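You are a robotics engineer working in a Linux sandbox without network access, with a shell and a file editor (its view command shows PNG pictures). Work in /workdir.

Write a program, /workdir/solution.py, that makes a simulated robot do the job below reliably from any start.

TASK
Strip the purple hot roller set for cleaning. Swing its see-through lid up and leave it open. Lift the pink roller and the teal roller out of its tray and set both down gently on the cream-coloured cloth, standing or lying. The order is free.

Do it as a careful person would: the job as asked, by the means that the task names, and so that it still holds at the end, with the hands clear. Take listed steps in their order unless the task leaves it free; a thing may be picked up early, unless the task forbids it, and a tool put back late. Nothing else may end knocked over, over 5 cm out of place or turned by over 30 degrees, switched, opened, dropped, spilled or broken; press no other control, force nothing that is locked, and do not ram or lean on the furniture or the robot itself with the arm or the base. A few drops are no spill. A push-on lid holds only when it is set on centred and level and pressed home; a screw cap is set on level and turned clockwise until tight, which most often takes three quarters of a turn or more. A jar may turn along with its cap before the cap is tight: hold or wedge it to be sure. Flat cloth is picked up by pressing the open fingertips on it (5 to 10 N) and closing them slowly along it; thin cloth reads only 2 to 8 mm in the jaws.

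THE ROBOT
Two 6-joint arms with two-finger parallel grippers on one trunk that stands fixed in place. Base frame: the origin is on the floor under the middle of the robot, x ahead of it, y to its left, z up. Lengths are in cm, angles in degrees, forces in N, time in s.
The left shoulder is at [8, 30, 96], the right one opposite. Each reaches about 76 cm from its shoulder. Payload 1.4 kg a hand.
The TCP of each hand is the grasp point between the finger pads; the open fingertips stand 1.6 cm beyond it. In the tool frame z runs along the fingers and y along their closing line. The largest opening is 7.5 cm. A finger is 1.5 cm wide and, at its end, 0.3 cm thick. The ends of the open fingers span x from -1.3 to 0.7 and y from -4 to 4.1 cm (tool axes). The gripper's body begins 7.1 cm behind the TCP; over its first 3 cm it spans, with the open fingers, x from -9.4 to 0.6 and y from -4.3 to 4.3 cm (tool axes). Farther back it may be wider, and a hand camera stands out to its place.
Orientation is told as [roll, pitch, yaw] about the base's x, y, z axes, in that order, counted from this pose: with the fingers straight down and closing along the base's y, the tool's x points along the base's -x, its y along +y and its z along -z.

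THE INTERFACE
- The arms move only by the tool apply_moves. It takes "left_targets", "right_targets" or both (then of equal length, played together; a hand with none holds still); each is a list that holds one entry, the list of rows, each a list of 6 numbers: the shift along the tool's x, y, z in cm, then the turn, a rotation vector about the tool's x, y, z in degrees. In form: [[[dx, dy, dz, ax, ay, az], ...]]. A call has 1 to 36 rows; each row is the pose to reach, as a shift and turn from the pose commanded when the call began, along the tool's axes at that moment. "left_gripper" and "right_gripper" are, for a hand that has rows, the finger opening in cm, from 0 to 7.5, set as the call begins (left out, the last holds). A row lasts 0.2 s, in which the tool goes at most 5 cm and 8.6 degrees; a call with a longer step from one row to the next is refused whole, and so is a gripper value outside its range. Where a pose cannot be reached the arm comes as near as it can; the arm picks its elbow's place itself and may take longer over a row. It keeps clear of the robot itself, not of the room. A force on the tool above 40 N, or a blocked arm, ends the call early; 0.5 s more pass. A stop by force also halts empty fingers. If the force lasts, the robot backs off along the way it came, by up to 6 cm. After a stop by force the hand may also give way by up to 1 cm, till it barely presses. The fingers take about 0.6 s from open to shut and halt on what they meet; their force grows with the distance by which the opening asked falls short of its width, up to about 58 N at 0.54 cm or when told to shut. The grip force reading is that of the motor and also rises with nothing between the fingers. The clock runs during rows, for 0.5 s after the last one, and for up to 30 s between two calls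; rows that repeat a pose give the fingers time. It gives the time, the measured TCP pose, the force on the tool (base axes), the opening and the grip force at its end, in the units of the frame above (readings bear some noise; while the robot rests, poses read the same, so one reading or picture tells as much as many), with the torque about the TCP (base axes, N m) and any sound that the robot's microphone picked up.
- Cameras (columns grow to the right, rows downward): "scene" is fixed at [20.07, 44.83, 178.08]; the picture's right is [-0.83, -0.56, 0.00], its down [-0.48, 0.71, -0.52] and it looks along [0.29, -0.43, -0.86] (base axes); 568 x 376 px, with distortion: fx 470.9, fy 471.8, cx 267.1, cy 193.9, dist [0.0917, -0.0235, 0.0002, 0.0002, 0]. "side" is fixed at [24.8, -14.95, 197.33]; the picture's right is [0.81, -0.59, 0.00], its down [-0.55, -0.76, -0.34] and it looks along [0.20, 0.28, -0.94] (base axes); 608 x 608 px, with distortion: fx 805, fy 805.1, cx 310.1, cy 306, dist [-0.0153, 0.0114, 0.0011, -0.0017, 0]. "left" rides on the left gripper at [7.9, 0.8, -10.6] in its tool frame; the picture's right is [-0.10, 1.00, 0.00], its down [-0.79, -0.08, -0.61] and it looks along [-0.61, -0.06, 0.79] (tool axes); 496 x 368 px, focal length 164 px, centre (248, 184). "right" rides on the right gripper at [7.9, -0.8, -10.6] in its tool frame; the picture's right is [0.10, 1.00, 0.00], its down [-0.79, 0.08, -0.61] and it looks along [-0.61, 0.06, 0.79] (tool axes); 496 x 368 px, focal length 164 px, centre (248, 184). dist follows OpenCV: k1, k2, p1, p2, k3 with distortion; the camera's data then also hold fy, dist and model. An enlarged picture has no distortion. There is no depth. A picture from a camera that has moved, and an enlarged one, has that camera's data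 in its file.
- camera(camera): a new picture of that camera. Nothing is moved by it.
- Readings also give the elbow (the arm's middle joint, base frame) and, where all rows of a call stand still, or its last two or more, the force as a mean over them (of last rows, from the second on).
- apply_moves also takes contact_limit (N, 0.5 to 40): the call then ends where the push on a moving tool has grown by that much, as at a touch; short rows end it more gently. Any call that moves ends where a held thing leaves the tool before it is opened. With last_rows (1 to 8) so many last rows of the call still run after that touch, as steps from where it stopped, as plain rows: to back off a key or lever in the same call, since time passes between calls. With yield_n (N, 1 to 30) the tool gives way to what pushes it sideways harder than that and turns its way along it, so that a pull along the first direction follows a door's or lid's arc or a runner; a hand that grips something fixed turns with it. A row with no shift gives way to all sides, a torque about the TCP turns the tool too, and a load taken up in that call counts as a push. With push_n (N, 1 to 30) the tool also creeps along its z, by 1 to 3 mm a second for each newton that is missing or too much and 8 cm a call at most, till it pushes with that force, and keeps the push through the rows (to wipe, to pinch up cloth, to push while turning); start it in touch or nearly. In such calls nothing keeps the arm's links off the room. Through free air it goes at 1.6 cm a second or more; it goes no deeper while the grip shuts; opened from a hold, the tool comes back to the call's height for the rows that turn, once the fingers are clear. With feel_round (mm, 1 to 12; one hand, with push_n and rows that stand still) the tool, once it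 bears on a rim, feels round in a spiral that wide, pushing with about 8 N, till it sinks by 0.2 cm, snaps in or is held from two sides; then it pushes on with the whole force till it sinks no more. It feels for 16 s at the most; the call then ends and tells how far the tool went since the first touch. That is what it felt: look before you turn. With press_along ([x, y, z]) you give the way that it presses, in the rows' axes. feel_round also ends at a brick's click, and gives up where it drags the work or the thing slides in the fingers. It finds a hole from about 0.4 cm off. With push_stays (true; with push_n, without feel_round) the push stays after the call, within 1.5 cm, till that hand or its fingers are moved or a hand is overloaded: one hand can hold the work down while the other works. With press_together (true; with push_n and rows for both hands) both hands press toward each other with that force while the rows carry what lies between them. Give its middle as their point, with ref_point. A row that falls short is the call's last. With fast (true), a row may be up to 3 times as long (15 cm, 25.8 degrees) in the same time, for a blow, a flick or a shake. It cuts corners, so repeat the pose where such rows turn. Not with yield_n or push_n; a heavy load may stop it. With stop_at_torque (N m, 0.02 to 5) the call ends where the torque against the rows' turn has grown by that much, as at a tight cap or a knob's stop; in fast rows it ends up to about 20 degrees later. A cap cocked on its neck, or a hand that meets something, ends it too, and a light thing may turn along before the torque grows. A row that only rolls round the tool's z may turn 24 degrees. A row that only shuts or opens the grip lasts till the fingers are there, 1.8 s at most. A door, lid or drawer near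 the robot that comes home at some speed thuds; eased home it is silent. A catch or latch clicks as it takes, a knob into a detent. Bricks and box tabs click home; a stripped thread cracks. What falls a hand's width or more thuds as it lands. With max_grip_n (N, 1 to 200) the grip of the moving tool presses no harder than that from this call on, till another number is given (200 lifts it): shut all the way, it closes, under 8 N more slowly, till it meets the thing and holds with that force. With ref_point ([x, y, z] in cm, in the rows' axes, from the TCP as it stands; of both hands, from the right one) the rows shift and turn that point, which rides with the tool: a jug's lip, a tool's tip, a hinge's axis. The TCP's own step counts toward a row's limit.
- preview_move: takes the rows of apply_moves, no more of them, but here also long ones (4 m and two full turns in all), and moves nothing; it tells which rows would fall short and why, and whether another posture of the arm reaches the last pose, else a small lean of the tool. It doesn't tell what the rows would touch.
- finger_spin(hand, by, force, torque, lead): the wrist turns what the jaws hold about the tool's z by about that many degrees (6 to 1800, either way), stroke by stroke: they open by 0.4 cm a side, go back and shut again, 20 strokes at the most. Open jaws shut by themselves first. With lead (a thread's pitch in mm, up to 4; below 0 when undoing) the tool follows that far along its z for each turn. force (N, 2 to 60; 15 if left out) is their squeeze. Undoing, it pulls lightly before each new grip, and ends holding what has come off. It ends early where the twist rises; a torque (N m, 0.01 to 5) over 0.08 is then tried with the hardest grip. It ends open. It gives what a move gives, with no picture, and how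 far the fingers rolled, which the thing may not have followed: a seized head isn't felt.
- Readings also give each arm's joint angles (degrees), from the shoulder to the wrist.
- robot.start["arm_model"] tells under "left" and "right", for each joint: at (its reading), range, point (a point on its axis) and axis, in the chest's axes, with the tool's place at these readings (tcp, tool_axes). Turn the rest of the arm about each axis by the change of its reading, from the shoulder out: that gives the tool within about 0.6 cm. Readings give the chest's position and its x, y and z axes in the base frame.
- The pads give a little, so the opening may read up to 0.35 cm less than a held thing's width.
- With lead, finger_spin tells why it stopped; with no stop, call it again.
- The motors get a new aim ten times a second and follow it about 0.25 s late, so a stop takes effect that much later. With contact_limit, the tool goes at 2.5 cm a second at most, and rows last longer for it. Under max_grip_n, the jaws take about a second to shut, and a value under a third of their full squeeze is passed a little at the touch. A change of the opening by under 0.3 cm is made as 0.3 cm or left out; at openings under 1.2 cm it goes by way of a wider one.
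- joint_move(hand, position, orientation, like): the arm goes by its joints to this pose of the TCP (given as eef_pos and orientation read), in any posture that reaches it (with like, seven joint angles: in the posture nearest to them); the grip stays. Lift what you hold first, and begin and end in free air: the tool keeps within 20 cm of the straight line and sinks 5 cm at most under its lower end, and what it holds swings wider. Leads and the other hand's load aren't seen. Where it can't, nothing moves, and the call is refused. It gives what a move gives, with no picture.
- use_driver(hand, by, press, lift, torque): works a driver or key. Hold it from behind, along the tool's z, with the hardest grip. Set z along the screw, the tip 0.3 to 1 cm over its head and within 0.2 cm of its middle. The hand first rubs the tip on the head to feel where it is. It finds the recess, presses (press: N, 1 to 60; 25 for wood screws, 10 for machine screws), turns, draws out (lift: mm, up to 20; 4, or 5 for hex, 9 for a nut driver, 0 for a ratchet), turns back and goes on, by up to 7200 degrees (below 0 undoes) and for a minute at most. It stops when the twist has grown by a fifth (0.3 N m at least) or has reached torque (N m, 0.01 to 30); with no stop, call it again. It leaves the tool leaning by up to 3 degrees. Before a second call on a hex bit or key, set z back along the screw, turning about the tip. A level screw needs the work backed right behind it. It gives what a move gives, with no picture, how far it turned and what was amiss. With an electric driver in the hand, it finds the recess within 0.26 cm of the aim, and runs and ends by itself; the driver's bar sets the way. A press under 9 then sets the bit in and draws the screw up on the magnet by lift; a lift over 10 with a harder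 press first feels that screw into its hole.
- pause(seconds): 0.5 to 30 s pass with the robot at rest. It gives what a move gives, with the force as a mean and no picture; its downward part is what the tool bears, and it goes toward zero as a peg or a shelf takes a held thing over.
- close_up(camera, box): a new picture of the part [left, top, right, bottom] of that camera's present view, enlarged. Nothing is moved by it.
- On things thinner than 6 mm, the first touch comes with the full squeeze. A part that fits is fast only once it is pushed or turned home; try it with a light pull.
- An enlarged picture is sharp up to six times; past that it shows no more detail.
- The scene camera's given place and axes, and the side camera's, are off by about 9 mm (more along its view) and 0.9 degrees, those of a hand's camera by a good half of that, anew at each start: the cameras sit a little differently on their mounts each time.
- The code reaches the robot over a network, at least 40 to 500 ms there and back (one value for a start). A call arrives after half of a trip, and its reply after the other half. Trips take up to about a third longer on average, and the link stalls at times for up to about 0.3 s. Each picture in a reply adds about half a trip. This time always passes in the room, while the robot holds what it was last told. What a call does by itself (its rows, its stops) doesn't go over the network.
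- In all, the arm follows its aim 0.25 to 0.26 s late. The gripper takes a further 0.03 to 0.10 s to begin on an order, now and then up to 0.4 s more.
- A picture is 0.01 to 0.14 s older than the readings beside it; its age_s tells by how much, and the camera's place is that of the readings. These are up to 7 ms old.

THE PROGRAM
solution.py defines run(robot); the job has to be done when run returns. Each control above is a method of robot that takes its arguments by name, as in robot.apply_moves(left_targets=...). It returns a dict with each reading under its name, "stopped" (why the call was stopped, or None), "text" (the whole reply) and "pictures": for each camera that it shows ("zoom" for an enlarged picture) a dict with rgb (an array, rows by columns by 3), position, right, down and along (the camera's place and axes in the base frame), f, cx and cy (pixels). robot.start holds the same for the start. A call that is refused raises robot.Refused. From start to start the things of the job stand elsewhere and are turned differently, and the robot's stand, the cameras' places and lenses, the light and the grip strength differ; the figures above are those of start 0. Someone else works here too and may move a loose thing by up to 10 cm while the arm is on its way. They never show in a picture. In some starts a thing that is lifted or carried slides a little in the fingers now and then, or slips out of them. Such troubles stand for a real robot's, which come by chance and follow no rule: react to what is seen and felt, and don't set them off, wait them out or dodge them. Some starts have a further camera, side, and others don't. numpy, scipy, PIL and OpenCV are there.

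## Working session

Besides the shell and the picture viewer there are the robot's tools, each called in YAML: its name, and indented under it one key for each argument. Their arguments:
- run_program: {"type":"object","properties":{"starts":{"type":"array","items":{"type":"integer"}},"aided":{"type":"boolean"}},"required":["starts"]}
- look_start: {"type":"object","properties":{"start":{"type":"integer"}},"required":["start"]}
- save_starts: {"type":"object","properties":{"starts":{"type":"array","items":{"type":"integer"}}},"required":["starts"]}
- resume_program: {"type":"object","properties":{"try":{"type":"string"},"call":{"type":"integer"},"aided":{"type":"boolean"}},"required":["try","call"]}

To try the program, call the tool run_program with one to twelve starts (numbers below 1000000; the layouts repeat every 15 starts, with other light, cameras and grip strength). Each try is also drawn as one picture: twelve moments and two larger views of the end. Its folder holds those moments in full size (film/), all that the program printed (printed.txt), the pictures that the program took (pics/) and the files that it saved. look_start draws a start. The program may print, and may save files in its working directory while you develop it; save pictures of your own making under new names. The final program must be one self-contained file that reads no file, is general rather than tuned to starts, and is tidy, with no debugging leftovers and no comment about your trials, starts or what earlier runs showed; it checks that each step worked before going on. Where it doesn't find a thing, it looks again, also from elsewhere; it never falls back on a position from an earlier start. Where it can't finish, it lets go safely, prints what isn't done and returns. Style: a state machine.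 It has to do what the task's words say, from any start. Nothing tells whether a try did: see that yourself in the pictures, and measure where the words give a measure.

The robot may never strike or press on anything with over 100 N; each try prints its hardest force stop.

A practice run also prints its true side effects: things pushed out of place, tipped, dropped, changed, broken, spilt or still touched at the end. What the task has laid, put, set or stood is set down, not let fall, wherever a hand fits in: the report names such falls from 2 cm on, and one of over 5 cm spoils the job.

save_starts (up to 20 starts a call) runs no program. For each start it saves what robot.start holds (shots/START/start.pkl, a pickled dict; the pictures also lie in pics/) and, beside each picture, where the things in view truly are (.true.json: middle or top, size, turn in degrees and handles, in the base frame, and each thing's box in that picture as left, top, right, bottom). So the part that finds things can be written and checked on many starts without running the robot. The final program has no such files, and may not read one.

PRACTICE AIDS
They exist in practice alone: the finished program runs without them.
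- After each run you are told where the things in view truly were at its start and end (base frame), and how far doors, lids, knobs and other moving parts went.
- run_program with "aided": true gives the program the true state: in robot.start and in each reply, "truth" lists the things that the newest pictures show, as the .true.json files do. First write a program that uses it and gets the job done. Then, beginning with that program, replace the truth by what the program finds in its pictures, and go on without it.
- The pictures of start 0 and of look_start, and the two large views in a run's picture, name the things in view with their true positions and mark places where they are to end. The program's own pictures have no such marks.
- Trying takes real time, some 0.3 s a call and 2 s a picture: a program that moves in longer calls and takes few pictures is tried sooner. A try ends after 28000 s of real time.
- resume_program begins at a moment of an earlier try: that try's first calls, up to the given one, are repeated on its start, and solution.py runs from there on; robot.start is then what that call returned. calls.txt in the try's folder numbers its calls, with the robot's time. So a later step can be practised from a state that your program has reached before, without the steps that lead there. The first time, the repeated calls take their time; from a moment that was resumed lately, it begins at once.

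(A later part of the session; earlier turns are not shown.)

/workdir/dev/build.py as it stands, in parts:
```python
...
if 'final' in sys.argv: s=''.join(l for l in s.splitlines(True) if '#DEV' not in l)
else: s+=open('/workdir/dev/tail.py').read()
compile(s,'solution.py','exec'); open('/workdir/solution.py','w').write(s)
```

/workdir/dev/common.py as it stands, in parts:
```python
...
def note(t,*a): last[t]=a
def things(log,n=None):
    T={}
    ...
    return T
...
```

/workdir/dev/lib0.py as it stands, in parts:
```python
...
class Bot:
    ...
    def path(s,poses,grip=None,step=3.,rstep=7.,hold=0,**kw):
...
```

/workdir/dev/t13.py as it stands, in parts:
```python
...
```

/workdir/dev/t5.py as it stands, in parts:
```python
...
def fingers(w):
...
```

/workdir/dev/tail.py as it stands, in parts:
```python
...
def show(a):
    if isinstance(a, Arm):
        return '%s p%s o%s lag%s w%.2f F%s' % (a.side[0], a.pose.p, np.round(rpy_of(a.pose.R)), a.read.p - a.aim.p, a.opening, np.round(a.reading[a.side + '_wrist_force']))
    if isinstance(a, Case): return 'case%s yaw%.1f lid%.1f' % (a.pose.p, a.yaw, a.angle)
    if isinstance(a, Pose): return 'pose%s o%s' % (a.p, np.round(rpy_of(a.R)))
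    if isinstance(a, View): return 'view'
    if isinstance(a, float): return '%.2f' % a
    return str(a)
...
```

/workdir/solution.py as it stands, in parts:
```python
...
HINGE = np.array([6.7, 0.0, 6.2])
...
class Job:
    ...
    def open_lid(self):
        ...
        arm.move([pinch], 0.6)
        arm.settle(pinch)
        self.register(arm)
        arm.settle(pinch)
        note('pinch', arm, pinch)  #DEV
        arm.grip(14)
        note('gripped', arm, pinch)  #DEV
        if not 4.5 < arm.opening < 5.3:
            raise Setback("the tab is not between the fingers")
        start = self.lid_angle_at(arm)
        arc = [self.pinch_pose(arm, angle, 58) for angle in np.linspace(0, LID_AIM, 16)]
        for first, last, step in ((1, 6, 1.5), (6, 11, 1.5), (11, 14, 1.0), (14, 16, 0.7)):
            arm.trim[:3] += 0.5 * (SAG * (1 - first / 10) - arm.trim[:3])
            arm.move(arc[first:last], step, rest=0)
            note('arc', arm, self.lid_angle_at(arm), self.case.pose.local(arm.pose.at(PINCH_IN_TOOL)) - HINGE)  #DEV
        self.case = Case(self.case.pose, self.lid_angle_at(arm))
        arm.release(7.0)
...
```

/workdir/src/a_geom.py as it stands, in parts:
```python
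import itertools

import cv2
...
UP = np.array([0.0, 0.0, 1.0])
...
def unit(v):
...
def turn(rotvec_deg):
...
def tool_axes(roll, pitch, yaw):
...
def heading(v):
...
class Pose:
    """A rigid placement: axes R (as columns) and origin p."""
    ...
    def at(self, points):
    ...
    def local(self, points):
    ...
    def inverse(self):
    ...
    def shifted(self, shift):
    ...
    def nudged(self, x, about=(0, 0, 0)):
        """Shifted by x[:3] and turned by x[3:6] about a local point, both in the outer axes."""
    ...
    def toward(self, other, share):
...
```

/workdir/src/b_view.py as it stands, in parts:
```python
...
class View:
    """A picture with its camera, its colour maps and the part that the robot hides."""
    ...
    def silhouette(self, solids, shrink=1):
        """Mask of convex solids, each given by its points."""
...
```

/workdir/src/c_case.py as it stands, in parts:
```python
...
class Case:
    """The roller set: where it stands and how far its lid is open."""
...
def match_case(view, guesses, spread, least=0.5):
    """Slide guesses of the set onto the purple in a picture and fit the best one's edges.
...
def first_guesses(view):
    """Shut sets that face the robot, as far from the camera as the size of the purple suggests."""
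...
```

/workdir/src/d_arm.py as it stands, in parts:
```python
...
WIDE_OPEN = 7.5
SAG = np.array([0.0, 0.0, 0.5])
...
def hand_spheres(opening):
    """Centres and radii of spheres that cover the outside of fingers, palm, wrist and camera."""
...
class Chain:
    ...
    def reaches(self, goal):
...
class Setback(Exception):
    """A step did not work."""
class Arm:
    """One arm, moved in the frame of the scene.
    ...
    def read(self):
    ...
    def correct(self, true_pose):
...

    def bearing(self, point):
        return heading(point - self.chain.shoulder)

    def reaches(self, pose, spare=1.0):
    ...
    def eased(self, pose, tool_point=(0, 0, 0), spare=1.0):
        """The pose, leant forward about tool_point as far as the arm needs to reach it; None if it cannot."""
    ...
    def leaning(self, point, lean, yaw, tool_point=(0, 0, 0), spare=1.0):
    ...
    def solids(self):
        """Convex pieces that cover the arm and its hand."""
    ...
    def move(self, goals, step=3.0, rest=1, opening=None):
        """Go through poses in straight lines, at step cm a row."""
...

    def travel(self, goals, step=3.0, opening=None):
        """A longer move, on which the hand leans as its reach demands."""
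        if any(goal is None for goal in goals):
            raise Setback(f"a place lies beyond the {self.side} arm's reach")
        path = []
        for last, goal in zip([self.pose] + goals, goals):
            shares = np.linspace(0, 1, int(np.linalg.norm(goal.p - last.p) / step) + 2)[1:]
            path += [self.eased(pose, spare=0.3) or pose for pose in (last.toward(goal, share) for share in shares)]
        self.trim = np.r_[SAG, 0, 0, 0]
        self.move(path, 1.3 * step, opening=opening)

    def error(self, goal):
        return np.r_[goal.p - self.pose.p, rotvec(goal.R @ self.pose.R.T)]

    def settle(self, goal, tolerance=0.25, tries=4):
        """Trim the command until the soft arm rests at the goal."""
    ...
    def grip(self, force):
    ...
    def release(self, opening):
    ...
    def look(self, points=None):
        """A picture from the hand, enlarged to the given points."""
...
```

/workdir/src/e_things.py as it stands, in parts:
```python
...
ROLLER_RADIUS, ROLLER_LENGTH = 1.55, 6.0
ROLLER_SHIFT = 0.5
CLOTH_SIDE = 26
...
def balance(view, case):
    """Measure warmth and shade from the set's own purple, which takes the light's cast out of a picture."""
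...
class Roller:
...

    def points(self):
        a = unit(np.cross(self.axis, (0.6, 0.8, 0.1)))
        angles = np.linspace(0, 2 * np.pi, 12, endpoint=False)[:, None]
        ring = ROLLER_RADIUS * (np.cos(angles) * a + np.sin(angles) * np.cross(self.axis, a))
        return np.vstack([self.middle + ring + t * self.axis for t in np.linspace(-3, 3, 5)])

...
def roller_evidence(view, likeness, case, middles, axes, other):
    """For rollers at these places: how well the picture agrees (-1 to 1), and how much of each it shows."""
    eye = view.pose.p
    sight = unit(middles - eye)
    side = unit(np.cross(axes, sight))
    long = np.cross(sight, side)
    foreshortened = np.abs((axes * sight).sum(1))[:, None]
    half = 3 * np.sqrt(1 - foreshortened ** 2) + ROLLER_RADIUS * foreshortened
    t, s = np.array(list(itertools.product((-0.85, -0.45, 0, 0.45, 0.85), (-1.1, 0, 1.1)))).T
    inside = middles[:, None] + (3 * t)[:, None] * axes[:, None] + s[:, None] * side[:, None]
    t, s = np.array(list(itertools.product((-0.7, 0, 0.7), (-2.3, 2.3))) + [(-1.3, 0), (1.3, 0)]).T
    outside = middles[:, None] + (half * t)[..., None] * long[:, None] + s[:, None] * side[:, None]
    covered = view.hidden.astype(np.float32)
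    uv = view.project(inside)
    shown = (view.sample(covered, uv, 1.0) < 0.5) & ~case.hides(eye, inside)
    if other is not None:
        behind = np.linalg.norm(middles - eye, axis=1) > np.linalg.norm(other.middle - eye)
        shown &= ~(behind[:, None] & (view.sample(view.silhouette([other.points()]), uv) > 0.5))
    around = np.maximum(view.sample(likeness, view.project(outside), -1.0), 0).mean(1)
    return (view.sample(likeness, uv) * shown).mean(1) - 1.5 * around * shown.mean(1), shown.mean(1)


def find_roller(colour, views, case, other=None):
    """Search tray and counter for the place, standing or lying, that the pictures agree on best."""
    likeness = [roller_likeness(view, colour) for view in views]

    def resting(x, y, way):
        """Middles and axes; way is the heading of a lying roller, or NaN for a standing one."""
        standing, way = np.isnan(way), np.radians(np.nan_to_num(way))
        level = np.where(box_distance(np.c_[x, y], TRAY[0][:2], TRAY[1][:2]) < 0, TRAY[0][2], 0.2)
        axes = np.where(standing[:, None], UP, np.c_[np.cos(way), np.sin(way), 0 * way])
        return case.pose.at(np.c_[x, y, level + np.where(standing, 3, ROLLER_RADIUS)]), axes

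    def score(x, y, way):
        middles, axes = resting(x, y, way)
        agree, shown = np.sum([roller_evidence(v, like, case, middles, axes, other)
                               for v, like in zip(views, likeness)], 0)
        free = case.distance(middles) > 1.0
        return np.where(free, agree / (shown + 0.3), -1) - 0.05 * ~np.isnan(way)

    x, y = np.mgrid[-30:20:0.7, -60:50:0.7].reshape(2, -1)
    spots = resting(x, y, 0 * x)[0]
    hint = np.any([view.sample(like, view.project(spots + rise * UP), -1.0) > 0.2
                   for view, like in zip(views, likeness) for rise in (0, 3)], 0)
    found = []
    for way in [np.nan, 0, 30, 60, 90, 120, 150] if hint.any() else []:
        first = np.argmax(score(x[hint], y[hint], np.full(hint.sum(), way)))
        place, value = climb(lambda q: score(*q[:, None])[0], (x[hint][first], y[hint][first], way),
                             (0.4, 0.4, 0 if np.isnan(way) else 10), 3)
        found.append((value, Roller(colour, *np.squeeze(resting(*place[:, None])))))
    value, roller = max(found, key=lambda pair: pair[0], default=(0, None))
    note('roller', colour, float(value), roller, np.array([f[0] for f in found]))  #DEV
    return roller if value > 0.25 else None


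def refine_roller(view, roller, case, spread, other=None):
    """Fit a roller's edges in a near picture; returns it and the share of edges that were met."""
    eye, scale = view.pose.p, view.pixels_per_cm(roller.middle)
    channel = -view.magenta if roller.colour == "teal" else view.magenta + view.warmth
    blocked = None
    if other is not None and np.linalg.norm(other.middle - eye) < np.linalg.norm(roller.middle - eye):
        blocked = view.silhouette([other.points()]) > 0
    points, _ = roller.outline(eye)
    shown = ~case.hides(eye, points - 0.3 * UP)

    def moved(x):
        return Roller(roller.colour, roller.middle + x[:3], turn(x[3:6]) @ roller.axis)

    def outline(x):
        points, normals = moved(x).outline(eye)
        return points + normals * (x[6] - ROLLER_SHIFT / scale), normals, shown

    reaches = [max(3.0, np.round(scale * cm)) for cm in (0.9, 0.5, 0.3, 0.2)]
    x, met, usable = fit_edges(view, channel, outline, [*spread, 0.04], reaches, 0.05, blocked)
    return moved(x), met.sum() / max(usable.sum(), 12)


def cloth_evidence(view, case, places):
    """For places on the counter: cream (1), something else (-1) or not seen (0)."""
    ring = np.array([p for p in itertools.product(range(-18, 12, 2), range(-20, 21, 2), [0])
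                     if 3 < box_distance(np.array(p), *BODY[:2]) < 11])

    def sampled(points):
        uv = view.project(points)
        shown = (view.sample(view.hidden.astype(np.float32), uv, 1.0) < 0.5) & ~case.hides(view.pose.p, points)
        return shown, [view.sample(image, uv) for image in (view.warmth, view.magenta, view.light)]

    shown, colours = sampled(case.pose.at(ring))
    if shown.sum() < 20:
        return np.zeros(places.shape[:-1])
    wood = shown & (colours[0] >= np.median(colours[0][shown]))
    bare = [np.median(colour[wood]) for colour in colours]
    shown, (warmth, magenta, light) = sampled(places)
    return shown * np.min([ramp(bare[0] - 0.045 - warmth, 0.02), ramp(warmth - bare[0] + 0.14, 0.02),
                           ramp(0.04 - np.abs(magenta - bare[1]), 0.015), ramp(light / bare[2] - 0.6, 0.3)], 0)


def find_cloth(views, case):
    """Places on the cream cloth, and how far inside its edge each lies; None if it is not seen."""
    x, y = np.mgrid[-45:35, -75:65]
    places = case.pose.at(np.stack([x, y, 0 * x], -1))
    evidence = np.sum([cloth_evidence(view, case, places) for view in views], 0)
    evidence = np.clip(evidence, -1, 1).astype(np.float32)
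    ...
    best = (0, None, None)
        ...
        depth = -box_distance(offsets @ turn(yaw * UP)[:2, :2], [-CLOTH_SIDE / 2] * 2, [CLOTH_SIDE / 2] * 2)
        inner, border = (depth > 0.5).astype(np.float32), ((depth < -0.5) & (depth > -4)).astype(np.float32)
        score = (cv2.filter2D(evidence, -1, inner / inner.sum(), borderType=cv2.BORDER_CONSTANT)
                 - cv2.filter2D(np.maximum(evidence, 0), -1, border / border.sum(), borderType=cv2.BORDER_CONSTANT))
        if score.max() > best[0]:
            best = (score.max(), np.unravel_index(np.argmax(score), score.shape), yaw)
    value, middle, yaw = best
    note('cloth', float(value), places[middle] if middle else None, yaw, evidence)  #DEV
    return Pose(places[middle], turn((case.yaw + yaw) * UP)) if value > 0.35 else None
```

View /workdir/dev/v.png

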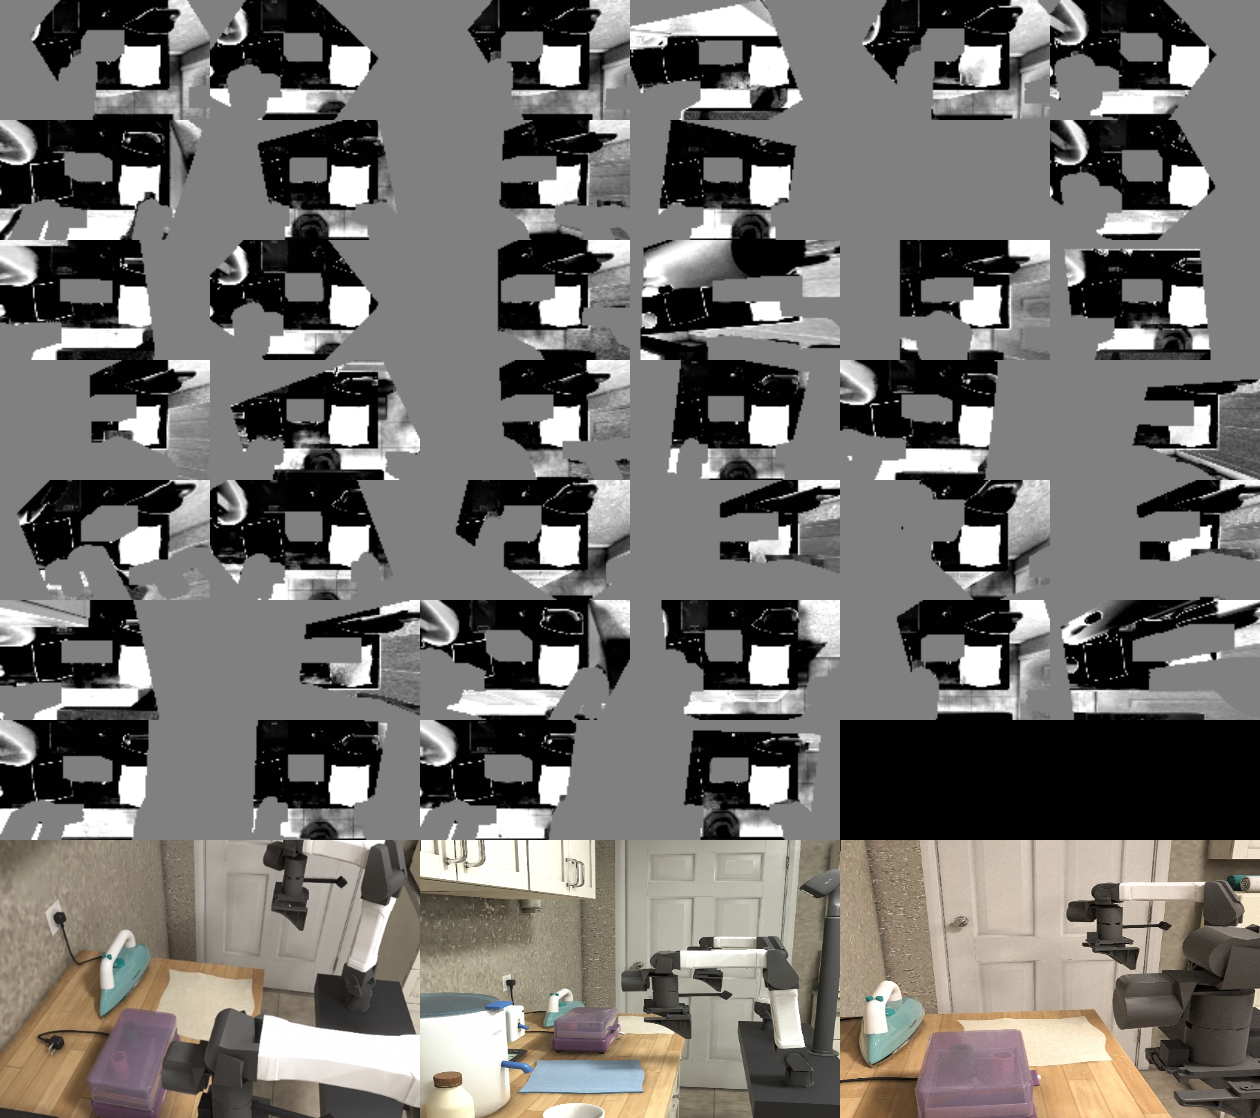

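```bash
cd /workdir; python3 - <<'EOF'
s=open('src/e_things.py').read()
s=s.replace("""    shown, (warmth, magenta, light) = sampled(places)
    return shown * np.min(""","""    shown, (warmth, magenta, light) = sampled(places)
    shown = shown * np.clip((unit(view.pose.p - places)[..., 2] - 0.15) / 0.2, 0, 1)
    return shown * np.min(""")
old=s[s.index("        inner, border = "):s.index("        if score.max()")]
s=s.replace(old,"""        inner, border = depth > 0.5, (depth < -0.5) & (depth > -4)
        score = cv2.filter2D(evidence, -1, inner / inner.sum() - 0.5 * border / border.sum(),
                             borderType=cv2.BORDER_CONSTANT)
""")
s=s.replace("if value > 0.35 else None","if value > 0.75 else None").replace('''"""Places on the cream cloth, and how far inside its edge each lies; None if it is not seen."""''','''"""The pose of the cream square that lies on the counter; None if it is not seen."""''')
s=s.replace("""    note('cloth', float(value), places[middle] if middle else None, yaw, evidence)  #DEV""","""    note('cloth', float(value), places[middle] if middle else None, yaw, None)  #DEV""")
s=s.replace("ROLLER_SHIFT = 0.5","ROLLER_SHIFT = 0.8")
s=s.replace("np.mgrid[-30:20:0.7, -60:50:0.7]","np.mgrid[-30:12:0.7, -55:45:0.7]")
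s=s.replace("(-0.85, -0.45, 0, 0.45, 0.85), (-1.1, 0, 1.1)","(-0.9, -0.45, 0, 0.45, 0.9), (-1.2, 0, 1.2)").replace("(-2.3, 2.3))) + [(-1.3, 0), (1.3, 0)]","(-2.1, 2.1))) + [(-1.2, 0), (1.2, 0)]")
s=s.replace("""    return roller if value > 0.25 else None""","""    return value, roller""").replace('''"""Search tray and counter for the place, standing or lying, that the pictures agree on best."""''','''"""Search tray and counter for the place, standing or lying, that the pictures agree on best.

    Returns how well they agree (0 to 1) and the roller.
    """''')
s=s.replace('''    def points(self):''','''    def carried(self, pose):
        return Roller(self.colour, pose.at(self.middle), pose.R @ self.axis)

    def points(self):''')
s=s.replace("    return moved(x), met.sum() / max(usable.sum(), 12)","    return moved(x), met.sum() / usable.sum() if usable.sum() >= 8 else None").replace("returns it and the share of edges that were met.","returns it and the share of edges met (None if hidden).")
open('src/e_things.py','w').write(s)

s=open('src/d_arm.py').read()
old=s[s.index('    def travel('):s.index('    def error(')]
new='''    def path(self, goals, spacing=2.5):
        """Poses along straight lines through the goals, on which the hand leans as its reach demands."""
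        poses = []
        for last, goal in zip([self.pose] + goals, goals):
            shares = np.linspace(0, 1, int(np.linalg.norm(goal.p - last.p) / spacing) + 2)[1:]
            poses += [self.eased(pose, spare=0.3) or pose for pose in (last.toward(goal, share) for share in shares)]
        return poses

    def travel(self, goals, step=3.0, opening=None):
        self.trim = np.r_[SAG, 0, 0, 0]
        self.move(self.path(goals), step, opening=opening)

'''
s=s.replace(old,new)
s=s.replace('''    def bearing(self, point):''','''    def backed(self, distance):
        return self.pose.shifted(-distance * self.pose.R[:, 2])

    def bearing(self, point):''')
open('src/d_arm.py','w').write(s)
open('src/a_geom.py','w').write(open('src/a_geom.py').read()) if False else None
s=open('src/a_geom.py').read()
s=s.replace("import itertools\n","import enum\nimport itertools\n")
open('src/a_geom.py','w').write(s)
EOF
cat > src/f_scene.py <<'EOF'
# ---------------------------------------------------------------- the scene, and plans within it

COLOURS = ("teal", "pink")


class Scene:
    """What is known of the counter. All places are told relative to the set as it was found."""

    def __init__(self, robot, arms):
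        self.robot, self.arms = robot, arms
        self.case, self.cloth, self.rollers = None, None, {}
        self.corrections = {name: Pose() for name in ("scene", "side") if name in robot.start["pictures"]}

    @property
    def floor(self):
        return self.case.pose.p[2] + 0.2

    def other(self, colour):
        return next((roller for name, roller in self.rollers.items() if name != colour), None)

    def on_cloth(self, roller):
        return np.abs(self.cloth.local(roller.middle)[:2]).max() < CLOTH_SIDE / 2 - 3

    def fixed_views(self):
        views = {}
        for name, correction in self.corrections.items():
            views[name] = view = View(self.robot.camera(camera=name)["pictures"][name])
            view.hidden = view.silhouette([solid for arm in self.arms for solid in arm.solids()]) > 0
            view.pose = correction @ view.pose
        return views

    def find_case(self, views, tilt):
        found = [match_case(view, first_guesses(view), [20, 20, 30, tilt, tilt, 30, 0.3], 0.65) for view in views]
        best = max(filter(None, found), key=lambda case: case.quality, default=None)
        if best:
            self.case = Case(Pose(best.pose.p, turn(best.yaw * UP)), 0)
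        return best is not None

    def overview(self):
        """Pictures of the fixed cameras, aligned on the set, whose place and lid angle they update."""
        views = self.fixed_views()
        guesses = [Case(self.case.pose, angle) for angle in {self.case.angle, 0, 45, 90}]
        found = {name: match_case(view, guesses, [6, 6, 0.5, 0.5, 0.5, 10, 10], 0.6) for name, view in views.items()}
        found = {name: case for name, case in found.items() if case}
        if found:
            best, pose = max(found.values(), key=lambda case: case.quality), self.case.pose
            if np.linalg.norm(best.pose.p - pose.p) > 4.5 or abs(best.yaw - self.case.yaw) > 5:
                pose = Pose(np.r_[best.pose.p[:2], pose.p[2]], turn(best.yaw * UP))
                for arm in self.arms:
                    arm.registered = False
            self.case = Case(pose, best.angle if best.quality > 0.75 else self.case.angle)
        for name, case in found.items():
            change = self.case.pose @ case.pose.inverse()
            self.corrections[name], views[name].pose = change @ self.corrections[name], change @ views[name].pose
        return [balance(view, self.case) for view in views.values()]

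    def register(self, arm, whole=False):
        """Look at the set from the hand and learn where the hand truly is; returns the picture."""
        view = arm.look(None if whole else np.vstack(self.case.solids()))
        shift, twist, jump = (1.2, 2, 2.5) if arm.registered else (4, 4, 7)
        seen = match_case(view, [self.case], [shift] * 3 + [twist] * 3 + [0.3 if self.case.angle < 3 else 8])
        if seen is None or np.linalg.norm(seen.pose.p - self.case.pose.p) > jump:
            arm.registered = False
            raise Setback("the hand does not see the set where it was")
        arm.correct(self.case.pose @ seen.pose.inverse() @ arm.pose)
        self.case, view.pose = Case(self.case.pose, seen.angle), arm.pose @ arm.mount
        note('register', arm, self.case)  #DEV
        return balance(view, self.case)

    def find_rollers(self, fixed, near):
        """Find the rollers in all pictures together, or else in those of one kind."""
        self.rollers = {}
        for colour in COLOURS:
            value, roller = find_roller(colour, fixed + near, self.case, self.other(colour))
            for views in [fixed] + [[view] for view in near] if value < 0.5 and fixed and near else []:
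                value, roller = max((value, roller), find_roller(colour, views, self.case, self.other(colour)),
                                    key=lambda pair: pair[0])
            if value > 0.4:
                self.rollers[colour] = roller

    def clearance(self, poses, opening, held=None, skip=None):
        """For each tool pose, the least gap between the hand, with what it holds, and the things."""
        centres, radii = hand_spheres(opening)
        if held is not None:
            centres, radii = np.vstack([centres, held.points()]), np.r_[radii, np.zeros(len(held.points()))]
        points = np.array([pose.at(centres) for pose in poses])
        gaps = [self.case.distance(points), points[..., 2] - self.floor]
        gaps += [roller.distance(points) for colour, roller in self.rollers.items() if colour != skip]
        return (np.min(gaps, 0) - radii).min(1)

    def route(self, arm, goal, opening=None, held=None):
        """Goals that lead to this one round and over the things, as directly as is safe."""
        start, skip = arm.pose, held.colour if held else None
        opening = max(arm.opening, opening or 0)
        back = -start.R[:, 2] * [1, 1, 0]
        wanted = min(2.0, self.clearance([start, goal], opening, held, skip).min() - 0.1)
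        options = []
        for rise, retreat, over in itertools.product((0, 4, 8), (0, 5, 10), (False, True)):
            via = start.shifted(retreat * back + UP * (rise + over * max(0, goal.p[2] - start.p[2])))
            goals = [via] * bool(rise or retreat or over) + [goal.shifted(UP * (via.p[2] - goal.p[2]))] * over + [goal]
            gap = self.clearance(arm.path(goals, 1.5), opening, held, skip).min()
            options.append((gap, goals))
            if gap >= wanted:
                break
        gap, goals = max(options, key=lambda option: option[0])
        note('route', len(options), float(gap), float(wanted))  #DEV
        if gap < min(wanted, 0.0) - 0.3:
            raise Setback("no free way for the hand")
        return goals

    def plan_set_down(self, arm, held, opening):
        """The best score and tool pose to rest a held roller (in tool axes) on the cloth; None if there is none."""
        steps = np.linspace(-8, 8, 7)
        spots = self.cloth.at(list(itertools.product(steps, steps, [0.2])))
        worth = -0.12 * np.maximum(np.abs(self.cloth.local(spots)[:, :2]).max(1) - 4, 0)
        other = self.other(held.colour)
        if other is not None:
            worth -= 0.3 * np.maximum(8 - np.linalg.norm((spots - other.middle)[:, :2], axis=1), 0)

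        def badness(lean):
            axes = tool_axes(0, -lean, 0)
            slope = np.degrees(np.arcsin(min(1.0, abs(axes[2] @ held.axis))))
            centres, radii = hand_spheres(opening)
            gap = (centres[-2:] @ axes[2] - radii[-2:]).min() - (held.points() @ axes[2]).min()
            return 0.05 * min(90 - slope, slope) + max(1.5 - gap, 0) ** 2 / 2

        options = []
        for lean in sorted(range(0, 76, 3), key=badness)[:4]:
            cost = badness(lean)
            for (spot, value), swing in itertools.product(zip(spots, worth), (0, -25, 25)):
                axes = tool_axes(0, -lean, arm.bearing(spot) + swing)
                foot = np.r_[axes[:2] @ held.middle, (held.points() @ axes[2]).min()]
                options.append((value - cost - 0.004 * abs(swing), Pose(spot - foot, axes)))
        best = None
        for value, pose in sorted(options, key=lambda option: -option[0]):
            if best and value <= best[0]:
                break
            raised = [pose.shifted(3 * UP), pose.shifted(UP * 3 - 5 * pose.R[:, 2])]
            value -= 0.5 * max(2.5 - self.clearance(raised, opening, skip=held.colour).min(), 0)
            if (not best or value > best[0]) and arm.reaches(pose.shifted(UP)):
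                best = (value, pose)
        return best if best and best[0] > -3 else None

    def grasps(self, arm, roller):
        """Ways to take a roller: the tool pose, and the width that the fingers will meet."""
        bearing = arm.bearing(roller.middle)
        if roller.standing:
            ways = [(bearing + swing, 3.1) for swing in range(-48, 49, 8)]
            point, leans = roller.middle + 1.5 * UP, range(36, 72, 4)
        else:
            ways = [(heading(roller.axis) + 90 * k, 6.0 if k % 2 else 3.1) for k in range(4)]
            point, leans = roller.middle + 0.9 * UP, range(0, 72, 6)
        return [(Pose(point, tool_axes(0, -lean, yaw)), width) for (yaw, width), lean in itertools.product(ways, leans)]

    def plan_pick(self, rollers):
        """The best arm, roller, grasp and opening from which the cloth can be reached too."""
        options = []
        for arm, roller in itertools.product(self.arms, rollers):
            for (pose, width), play in itertools.product(self.grasps(arm, roller), (1.2, 0.7)):
                opening = min(width + 2 * play, WIDE_OPEN)
                approach = [pose.shifted(-back * pose.R[:, 2]) for back in (0, 2, 4, 6)]
                gap = self.clearance(approach, opening, skip=roller.colour).min()
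                off_line = 1 - unit(pose.R[:2, 2] - pose.R[:2, 0]) @ unit((pose.p - arm.chain.shoulder)[:2])
                value = 2 * min(gap, 0.9) + 0.6 * play - off_line - 0.01 * abs(lean_of(pose) - 52)
                if gap > -0.1:
                    options.append((value, arm, roller, pose, opening))
        best, set_downs = None, {}
        for value, arm, roller, pose, opening in sorted(options, key=lambda option: -option[0]):
            if best and value <= best[0]:
                break
            if not arm.reaches(pose, 1.5) or not arm.eased(pose.shifted(LIFT * UP), spare=0.3):
                continue
            held = roller.carried(pose.inverse())
            key = (arm.side, roller.colour, *np.round(np.abs(held.axis), 2))
            if key not in set_downs:
                set_downs[key] = self.plan_set_down(arm, held, opening)
            if set_downs[key] and (not best or value + set_downs[key][0] > best[0]):
                best = (value + set_downs[key][0], arm, roller, pose, opening)
        note('plan', *(best or ()))  #DEV
        return best and best[1:]


def lean_of(pose):
    return np.degrees(np.arccos(np.clip(-pose.R[2, 2], -1, 1)))


EOF
cat > src/g_job.py <<'EOF'
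# ---------------------------------------------------------------- the job

PINCH, PINCH_IN_TOOL = np.array([-7.7, 0.0, 6.9]), np.array([-0.1, 0.0, 1.0])
LID_AIM, LID_OPEN = 90.0, 79.0
TAB_FORCE, ROLLER_FORCE = 14, 15
LIFT, HOVER = 4.0, 2.5
MOST_SETBACKS = 12


class State(enum.Enum):
    FIND_SET = enum.auto()
    OPEN_LID = enum.auto()
    SURVEY = enum.auto()
    PICK = enum.auto()
    SET_DOWN = enum.auto()
    RECOVER = enum.auto()
    GIVE_UP = enum.auto()
    DONE = enum.auto()


class Job:
    """The state machine. Each state's method returns the next state, or raises a Setback."""

    def __init__(self, robot):
        self.robot = robot
        self.arms = [Arm(robot, side) for side in ("left", "right")]
        self.scene = Scene(robot, self.arms)
        self.arm, self.plan, self.held = self.arms[0], None, None
        self.near_views, self.set_down_gently = [], set()

    def run(self):
        steps = {State.FIND_SET: self.find_set, State.OPEN_LID: self.open_lid, State.SURVEY: self.survey,
                 State.PICK: self.pick, State.SET_DOWN: self.set_down, State.RECOVER: self.recover,
                 State.GIVE_UP: self.give_up}
        state, setbacks = State.FIND_SET, 0
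        for _ in range(80):
            try:
                note('state', state.name)  #DEV
                state = steps[state]()
            except (Setback, self.robot.Refused) as setback:
                print(f"{state.name}: {setback}")
                note('setback', setback)  #DEV
                setbacks += 1
                state = State.RECOVER if setbacks <= MOST_SETBACKS else State.GIVE_UP
            if state is State.DONE:
                return
        self.give_up()

    # ---- getting about

    def go(self, arm, goal, opening=None, step=3.0):
        if goal is None:
            raise Setback(f"a place lies beyond the {arm.side} arm's reach")
        if self.scene.case is None:
            goals = [arm.pose.shifted(UP * max(0, goal.p[2] - 2 - arm.pose.p[2])), goal]
        else:
            goals = self.scene.route(arm, goal, opening, self.held if arm is self.arm else None)
        arm.travel(goals, step, opening)

    def rest(self, *arms):
        """Bring arms up and to their own sides, where they hide nothing."""
        for arm in arms:
            place = arm.chain.shoulder + (20, 16 * arm.sign, 12) + arm.drift
            if np.linalg.norm(arm.pose.p - place) > 4:
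                self.go(arm, arm.leaning(place, 20, arm.bearing(place)), 7.0)

    def use(self, arm):
        self.rest(*[other for other in self.arms if other is not arm])
        self.arm = arm
        return arm

    def face_set(self, arm):
        """Look into the tray from before the set."""
        place = self.scene.case.pose.at((-16, 4 * arm.sign, 16))
        self.go(self.use(arm), arm.leaning(place, 45, (arm.bearing(place) + self.scene.case.yaw) / 2), 7.0)
        return self.scene.register(arm, whole=True)

    def look_around(self):
        """Pictures of the counter from high up, from each hand in turn."""
        for arm, inward in itertools.product(self.arms, (0, 25)):
            place = arm.chain.shoulder + (30, -inward * arm.sign, 20)
            self.go(self.use(arm), arm.leaning(place, 40, -15 * arm.sign), 7.0)
            yield arm.look()

    # ---- the states

    def find_set(self):
        self.rest(*self.arms)
        if not (self.scene.find_case(self.scene.fixed_views().values(), 0.5)
                or any(self.scene.find_case([view], 3) for view in self.look_around())):
            raise Setback("the roller set is not seen")
        return State.OPEN_LID

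    def pinch(self, arm, angle, lean):
        case = Case(self.scene.case.pose, angle)
        return arm.leaning(case.lid.at(PINCH), lean, case.yaw, PINCH_IN_TOOL)

    def open_lid(self):
        scene = self.scene
        able = [(lean_of(end), arm) for arm in self.arms for end in [self.pinch(arm, LID_AIM, 58)] if end]
        arm = self.use(min(able, key=lambda pair: pair[0])[1] if able else self.arms[scene.case.pose.p[1] < 0])
        self.take_tab(arm)
        angles = [angle for angle in np.linspace(scene.case.angle, LID_AIM, 31)[1:] if self.pinch(arm, angle, 58)]
        if not angles:
            raise Setback("the lid's arc lies beyond reach")
        leans = np.linspace(lean_of(arm.pose), lean_of(self.pinch(arm, angles[-1], 58)), len(angles))
        arc = [self.pinch(arm, angle, lean) or self.pinch(arm, angle, 58) for angle, lean in zip(angles, leans)]
        try:
            for first in range(0, len(arc), 10):
                arm.trim[:3] += 0.5 * (SAG * (1 - first / 20) - arm.trim[:3])
                arm.move(arc[first:first + 10], 1.0, rest=0)
                note('arc', arm, scene.case.pose.local(arm.pose.at(PINCH_IN_TOOL)) - HINGE)  #DEV
        finally:
            tab, shut = scene.case.pose.local(arm.pose.at(PINCH_IN_TOOL)) - HINGE, PINCH - HINGE
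            scene.case = Case(scene.case.pose, heading((-tab[0], tab[2])) - heading((-shut[0], shut[2])))
        arm.release(7.0)
        arm.move([arm.pose.shifted(0.8 * UP - 6 * scene.case.pose.R[:, 0])], 1.5)
        self.near_views = [self.face_set(arm)]
        if scene.case.angle < LID_OPEN:
            raise Setback("the lid is not fully up")
        return State.SURVEY

    def take_tab(self, arm):
        """Close in on the lid's tab, looking at each stage, and pinch it by its ends."""
        scene = self.scene

        def before(distance):
            pinch = self.pinch(arm, scene.case.angle, 58)
            if pinch is None:
                raise Setback("the lid's tab lies beyond reach")
            away = -unit(scene.case.pose.R[:, 0] + 0.5 * scene.case.lid.R[:, 0])
            rise = 0.4 * max(distance - 3, 0) * (scene.case.angle < 45)
            return arm.eased(pinch.shifted(distance * away + rise * UP), spare=0.3) or pinch.shifted(distance * away)

        self.go(arm, before(13), 7.0)
        scene.register(arm)
        arm.travel([before(6)], 2.0)
        scene.register(arm)
        for distance in (2.3, 0):
            arm.move([before(distance)], 0.8)
            arm.settle(before(distance), 0.3)
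            scene.register(arm)
            arm.settle(before(distance))
        note('pinch', arm, before(0))  #DEV
        arm.grip(TAB_FORCE)
        if not 4.5 < arm.opening < 5.3:
            raise Setback("the tab is not between the fingers")

    def survey(self):
        """See how things stand, and choose what to do next."""
        scene = self.scene
        self.rest(*self.arms)
        fixed, near, self.near_views = scene.overview(), self.near_views, []
        if scene.case.angle < LID_OPEN:
            return State.OPEN_LID
        elsewhere = self.look_around()
        while True:
            scene.find_rollers(fixed, near)
            scene.cloth = find_cloth(fixed, scene.case) or find_cloth(fixed + near, scene.case)
            if scene.cloth and len(scene.rollers) == len(COLOURS):
                break
            view = next(elsewhere, None)
            if view is None:
                break
            near.append(balance(view, scene.case))
        if scene.cloth is None:
            raise Setback("the cloth is not seen")
        self.set_down_gently &= {colour for colour, roller in scene.rollers.items() if scene.on_cloth(roller)}
        if len(self.set_down_gently) == len(COLOURS):
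            self.rest(*self.arms)
            print("Done: the lid stands open and both rollers rest on the cloth.")
            return State.DONE
        self.plan = scene.plan_pick([r for colour, r in scene.rollers.items() if colour not in self.set_down_gently])
        if self.plan is None:
            raise Setback("no roller that is still to be moved is seen within reach")
        return State.PICK

    def sight_roller(self, arm, colour, spread):
        """Look at a roller from the hand and update its place; the other must not have moved."""
        scene = self.scene
        roller, other = scene.rollers[colour], scene.other(colour)
        in_tray = scene.case.in_tray(roller.middle)
        view = scene.register(arm) if in_tray else arm.look(roller.points())
        height, swing = 0.15 if in_tray else spread, 0.5 if roller.standing else 10
        seen, share = refine_roller(view, roller, scene.case, [spread, spread, height, 0.5, 0.5, swing], other)
        note('sight', colour, seen.middle, seen.middle - roller.middle, share)  #DEV
        if share is not None and share < 0.55:
            raise Setback(f"the {colour} roller is not where it was")
        scene.rollers[colour] = seen
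        if in_tray and other is not None and scene.case.in_tray(other.middle):
            beside, share = refine_roller(view, other, scene.case, [0.5, 0.5, 0.15, 0.5, 0.5, 0.5], seen)
            note('other', beside.middle, beside.middle - other.middle, share)  #DEV
            if share is not None and share < 0.3:
                raise Setback(f"the {other.colour} roller is not where it was")
            scene.rollers[other.colour] = beside if share and share > 0.6 else other
        return seen

    def sight_held(self, arm):
        """See how the roller lies in the fingers."""
        expected = self.held.carried(arm.pose)
        view = arm.look(expected.points())
        seen, share = refine_roller(view, expected, self.scene.case, [0.4, 0.4, 0.8, 8, 8, 8])
        note('held', arm, self.held.middle, self.held.axis, '->', arm.pose.local(seen.middle), seen.axis @ arm.pose.R, share)  #DEV
        if share and share > 0.6:
            self.held = seen.carried(arm.pose.inverse())

    def pick(self):
        scene = self.scene
        arm, planned, planned_grasp, opening = self.plan
        roller = planned

        def before(distance):
            swing = 0 if planned.standing else heading(roller.axis) - heading(planned.axis)
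            grasp = planned_grasp.nudged(np.r_[roller.middle - planned.middle, swing * UP])
            return grasp.shifted(-distance * grasp.R[:, 2])

        if not arm.registered:
            self.face_set(arm)
        self.go(self.use(arm), arm.eased(before(9), spare=0.3), 7.0)
        roller = self.sight_roller(arm, roller.colour, 0.8)
        arm.move([before(4.5)], 1.2, opening=opening)
        arm.settle(before(4.5), 0.4)
        roller = self.sight_roller(arm, roller.colour, 0.5)
        if scene.clearance([before(2), before(0)], opening, skip=roller.colour).min() < -0.3:
            raise Setback("the way to the roller is not free")
        arm.settle(before(4.5), 0.3, 2)
        arm.move([before(0)], 0.8)
        arm.settle(before(0), 0.3)
        roller = self.sight_roller(arm, roller.colour, 0.4)
        arm.settle(before(0), 0.4, 2)
        note('grasp', arm, before(0))  #DEV
        arm.grip(ROLLER_FORCE)
        self.held = roller.carried(arm.pose.inverse())
        self.held.middle[1] = 0
        self.check_hold()
        arm.travel([arm.pose.shifted(LIFT * UP)], 1.0)
        self.check_hold()
        return State.SET_DOWN

    def check_hold(self):
        width = ROLLER_LENGTH if abs(self.held.axis[1]) > 0.7 else 2 * ROLLER_RADIUS
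        if abs(self.arm.opening - width) > 0.6:
            raise Setback(f"the {self.held.colour} roller is not in the fingers")

    def set_down(self):
        scene, arm = self.scene, self.arm
        opening = min(arm.opening + 3, WIDE_OPEN)
        self.sight_held(arm)
        for _ in range(3):
            plan = scene.plan_set_down(arm, self.held, opening)
            if plan is None:
                raise Setback("no free place on the cloth is within reach")
            note('spot', plan[0], plan[1])  #DEV
            planned_for, hover = self.held, plan[1].shifted(HOVER * UP)
            self.go(arm, arm.eased(hover, spare=0.3), step=2.0)
            self.check_hold()
            self.sight_held(arm)
            cloth = find_cloth(list(scene.fixed_views().values()), scene.case)
            if cloth and np.linalg.norm(cloth.p - scene.cloth.p) > 3:
                scene.cloth = cloth
            elif np.linalg.norm(planned_for.axis - self.held.axis) < 0.1:
                break
        self.lower(arm, hover)
        colour = self.held.colour
        self.let_go(arm, opening)
        self.set_down_gently.add(colour)
        return State.SURVEY

    def lower(self, arm, pose):
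        """Lower the held roller in small steps until the arm no longer follows, then take the push off."""
        height = (self.held.carried(pose).points()[:, 2]).min() - self.scene.floor
        arm.settle(pose, 0.6, 1)
        levels = [arm.pose.p[2]]
        for drop in np.arange(0.5, height + 4.0, 0.5):
            arm.move([pose.shifted(-drop * UP)], 0.5, rest=0)
            levels.append(arm.pose.p[2])
            note('lower', arm)  #DEV
            if len(levels) > 3 and levels[-3] - levels[-1] < 0.35 and levels[0] - levels[-1] > height - 2.0:
                arm.trim[2] = 0
                arm.move([Pose(np.r_[pose.p[:2], levels[-1]], pose.R)], 0.5)
                return self.check_hold()
        raise Setback("the roller meets nothing to rest on")

    def let_go(self, arm, opening):
        self.scene.rollers[self.held.colour], self.held = self.held.carried(arm.pose), None
        arm.release(arm.opening + 0.6)
        arm.release(opening)
        arm.move([arm.backed(7).shifted(UP)], 1.2)
        self.near_views = [balance(arm.look(), self.scene.case)]

    def recover(self):
        """Keep a roller that is still held; else free the hand and start again from a fresh look."""
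        scene, arm = self.scene, self.arm
        if self.held is not None:
            try:
                self.check_hold()
                arm.travel([arm.pose.shifted(2 * UP)], 1.0)
                return State.SET_DOWN
            except Setback:
                scene.rollers.pop(self.held.colour, None)
                self.held = None
        if scene.case is None:
            return State.FIND_SET
        if scene.clearance([arm.pose], arm.opening)[0] < 3 or arm.opening < 4:
            arm.release(min(max(arm.opening + 1, 4.5), 7.0))
            arm.travel([arm.backed(6).shifted(UP)], 1.2)
        self.rest(*self.arms)
        scene.overview()
        self.near_views = [self.face_set(arm)]
        return State.SURVEY

    def give_up(self):
        """Put down what is held, clear the hands and tell what is left."""
        for step in (self.put_down_here, lambda: self.rest(*self.arms)):
            try:
                step()
            except (Setback, self.robot.Refused) as setback:
                print(f"GIVE_UP: {setback}")
        left = [f"the {colour} roller is not set down on the cloth" for colour in COLOURS
                if colour not in self.set_down_gently]
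        if self.scene.case is None or self.scene.case.angle < LID_OPEN:
            left.insert(0, "the lid is not open")
        print("Not done:", "; ".join(left) or "the result could not be checked")
        return State.DONE

    def put_down_here(self):
        if self.held is not None:
            self.lower(self.arm, self.arm.pose)
            self.let_go(self.arm, min(self.arm.opening + 2, WIDE_OPEN))


def run(robot):
    Job(robot).run()
EOF
python3 - <<'EOF'
s=open('/workdir/dev/tail.py').read()
s=s.replace("    if isinstance(a, View)","    if isinstance(a, Roller): return '%s%s ax%s' % (a.colour, a.middle, a.axis)\n    if isinstance(a, View)")
open('/workdir/dev/tail.py','w').write(s)
EOF
python3 dev/build.py; sed -i 's/val,_,yaw,ev=last\[.cloth.\]/val,_,yaw,_=last["cloth"]/; /ims.append/d; /imwrite/d' dev/t13.py; python3 dev/t13.py | awk '{printf "%s | ", $0} NR%2==0 {print ""}'
cat > dev/t14.py <<'EOF'
from common import *
import json
for s in range(15):
    st=pickle.load(open(f'shots/{s}/start.pkl','rb'))
    T=[t for f in glob.glob(f'shots/{s}/pics/*.true.json') for t in json.load(open(f))['things']]
    class R: start=st
    j=Job(R); sc=j.scene; sc.case=Case(Pose(np.array([t for t in T if t['name']=='hot roller lid'][0]['pivot'])-HINGE),88)
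    sc.cloth=Pose(sc.case.pose.at([-8.8,-29,0])); C=sorted({tuple(t['centre']) for t in T if t['name']=='hair roller'})
    sc.rollers={c:Roller(c,p,UP) for c,p in zip(COLOURS,C)}; todo=list(sc.rollers); o=[]; t0=time.time()
    while todo:
        p=sc.plan_pick([sc.rollers[c] for c in todo])
        if not p: o.append('NONE'); break
        arm,r,g,w=p; h=r.carried(g.inverse()); v,d=sc.plan_set_down(arm,h,6.1); todo.remove(r.colour); sc.rollers[r.colour]=h.carried(d)
        o.append('%s %s v%.2f lean%.0f yaw%.0f w%.1f -> lean%.0f %s %.2f |'%(arm.side[0],sc.case.pose.local(r.middle)[:2],last['plan'][0],lean_of(g),heading(g.R[:,2]),w,lean_of(d),np.round(sc.cloth.local(d.p)[:2]),v))
    print(s,sc.case.pose.p[:2],*o,'%.0fs'%(time.time()-t0))
EOF
python3 dev/t14.py
```

```text
0 scene 1.40 [-0.55  0.25] 0 side 1.27 [-0.55  0.25] 0 | 1 scene 1.40 [-0.55  0.25] 0 side 1.22 [-1.55  1.25] -3 | 
2 scene 1.22 [-0.55  0.25] 0 side 1.22 [-0.55  1.25] 0 | 3 scene 1.22 [-0.55  0.25] 0 side 1.34 [-0.55  1.25] 0 | 
4 scene 1.04 [-0.55  1.25] 0 side 1.25 [-0.55  0.25] 0 | 5 scene 0.00 None None side 1.26 [-0.55  1.25] 0 | 
6 scene 0.99 [-0.55  2.25] -6 side 1.29 [-0.55  0.25] 0 | 7 scene 1.19 [-0.55  0.25] 0 side 0.67 None 27 | 
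8 scene 1.14 [-0.55  0.25] 0 side 1.20 [-0.55  1.25] 0 | 9 scene 0.93 [-0.55  0.25] 0 side 1.40 [-0.55  1.25] 0 | 
10 scene 1.16 [-0.55  0.25] 0 side 1.38 [-0.55  1.25] 0 | 11 scene 1.08 [-0.55  1.25] 0 side 0.92 [0.45 0.25] 0 | 
12 scene 1.15 [-0.55  0.25] 0 side 1.29 [-0.55  1.25] 0 | 13 scene 1.41 [-0.55  0.25] 0 side 0.62 None -6 | 
14 scene 1.41 [-0.55  0.25] 0 side 0.62 None -6 | 15 scene 0.94 [-1.55  2.25] -9 side 0.63 None -6 | 
16 scene 1.35 [-0.55  1.25] 0 side 1.47 [-0.55  1.25] 0 | 17 scene 1.36 [-0.55  0.25] 0 side 0.40 None -3 | 
18 scene 0.90 [-0.55  1.25] -3 side 1.35 [-0.55  1.25] 0 | 19 scene 0.93 [-0.55  1.25] -3 side 1.30 [-0.55  1.25] -3 | 
0 [58. 11.] l [-3.4 -0.5] v2.48 lean48 yaw-22 w5.5 -> lean48 [-3.  0.] -0.00 | l [ 1.9 -3.9] v2.31 lean52 yaw-23 w5.5 -> lean51 [5. 5.] -0.21 | 5s
1 [58. 11.] l [-0.3  1.8] v2.48 lean48 yaw-18 w5.5 -> lean48 [-3.  0.] -0.00 | l [ 1.1 -4.2] v2.31 lean52 yaw-24 w5.5 -> lean51 [5. 5.] -0.21 | 6s
2 [58. 11.] l [-2.8 -3.8] v2.48 lean48 yaw-25 w5.5 -> lean48 [-3.  0.] -0.00 | l [2.4 7.9] v2.18 lean56 yaw12 w5.5 -> lean57 [5. 3.] -0.21 | 4s
3 [63. 11.] l [1.2 4.1] v2.47 lean52 yaw-14 w5.5 -> lean51 [-3.  3.] -0.05 | l [-3.9  6.4] v2.15 lean60 yaw-13 w5.5 -> lean60 [5. 5.] -0.29 | 21s
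4 [63.  6.] r [-0.5 -7.2] v2.42 lean56 yaw35 w5.5 -> lean57 [-3. -3.] -0.05 | l [0.6 7. ] v2.27 lean52 yaw-32 w5.5 -> lean51 [-5.  5.] -0.21 | 6s
5 [58. 11.] l [2.4 3.5] v2.48 lean48 yaw-16 w5.5 -> lean48 [-3.  0.] -0.00 | l [ 3.1 -5.2] v2.27 lean52 yaw-8 w5.5 -> lean51 [5. 5.] -0.21 | 4s
6 [58. 11.] l [1.3 4.2] v2.48 lean48 yaw-16 w5.5 -> lean48 [-3.  0.] -0.00 | l [ 3.3 -6.6] v1.85 lean56 yaw-1 w4.5 -> lean57 [5. 3.] -0.21 | 4s
7 [58. 16.] l [-1.4  1.5] v2.45 lean52 yaw-6 w5.5 -> lean51 [-3. -3.] -0.05 | l [-1.8  7.8] v2.10 lean56 yaw17 w5.5 -> lean57 [3. 3.] -0.19 | 4s
8 [58.  6.] l [-2.5  2.1] v2.47 lean52 yaw-24 w5.5 -> lean51 [-3.  3.] -0.05 | l [ 3.7 -3.1] v2.06 lean60 yaw-2 w5.5 -> lean60 [5. 5.] -0.29 | 5s
9 [58. 11.] l [-3.1  1.5] v2.48 lean48 yaw-20 w5.5 -> lean48 [-3.  0.] -0.00 | l [ 3.1 -4.6] v2.27 lean52 yaw-7 w5.5 -> lean51 [5. 5.] -0.21 | 4s
10 [63. 11.] l [-2.   5.4] v2.47 lean52 yaw-14 w5.5 -> lean51 [-3.  3.] -0.05 | r [-2.4 -7.4] v2.28 lean56 yaw40 w5.5 -> lean57 [ 3. -3.] -0.20 | 4s
11 [58. 11.] l [-0.3 -2.9] v2.48 lean48 yaw-23 w5.5 -> lean48 [-3. -0.] -0.00 | l [2.6 2.4] v2.31 lean52 yaw-17 w5.5 -> lean51 [5. 5.] -0.21 | 5s
12 [63.  6.] r [-3.8 -4. ] v2.47 lean52 yaw31 w5.5 -> lean51 [-3. -3.] -0.05 | l [2.3 0.6] v2.27 lean56 yaw-22 w5.5 -> lean57 [-3.  5.] -0.21 | 8s
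13 [58. 11.] l [-1.   3.7] v2.48 lean48 yaw-17 w5.5 -> lean48 [-3.  0.] -0.00 | l [ 2.1 -3.2] v2.31 lean52 yaw-22 w5.5 -> lean51 [5. 5.] -0.21 | 4s
14 [58. 11.] r [-1.2 -6.6] v2.47 lean52 yaw34 w5.5 -> lean51 [-3. -3.] -0.05 | l [ 0.6 -1.1] v2.33 lean52 yaw-21 w5.5 -> lean51 [3. 3.] -0.19 | 4s
```

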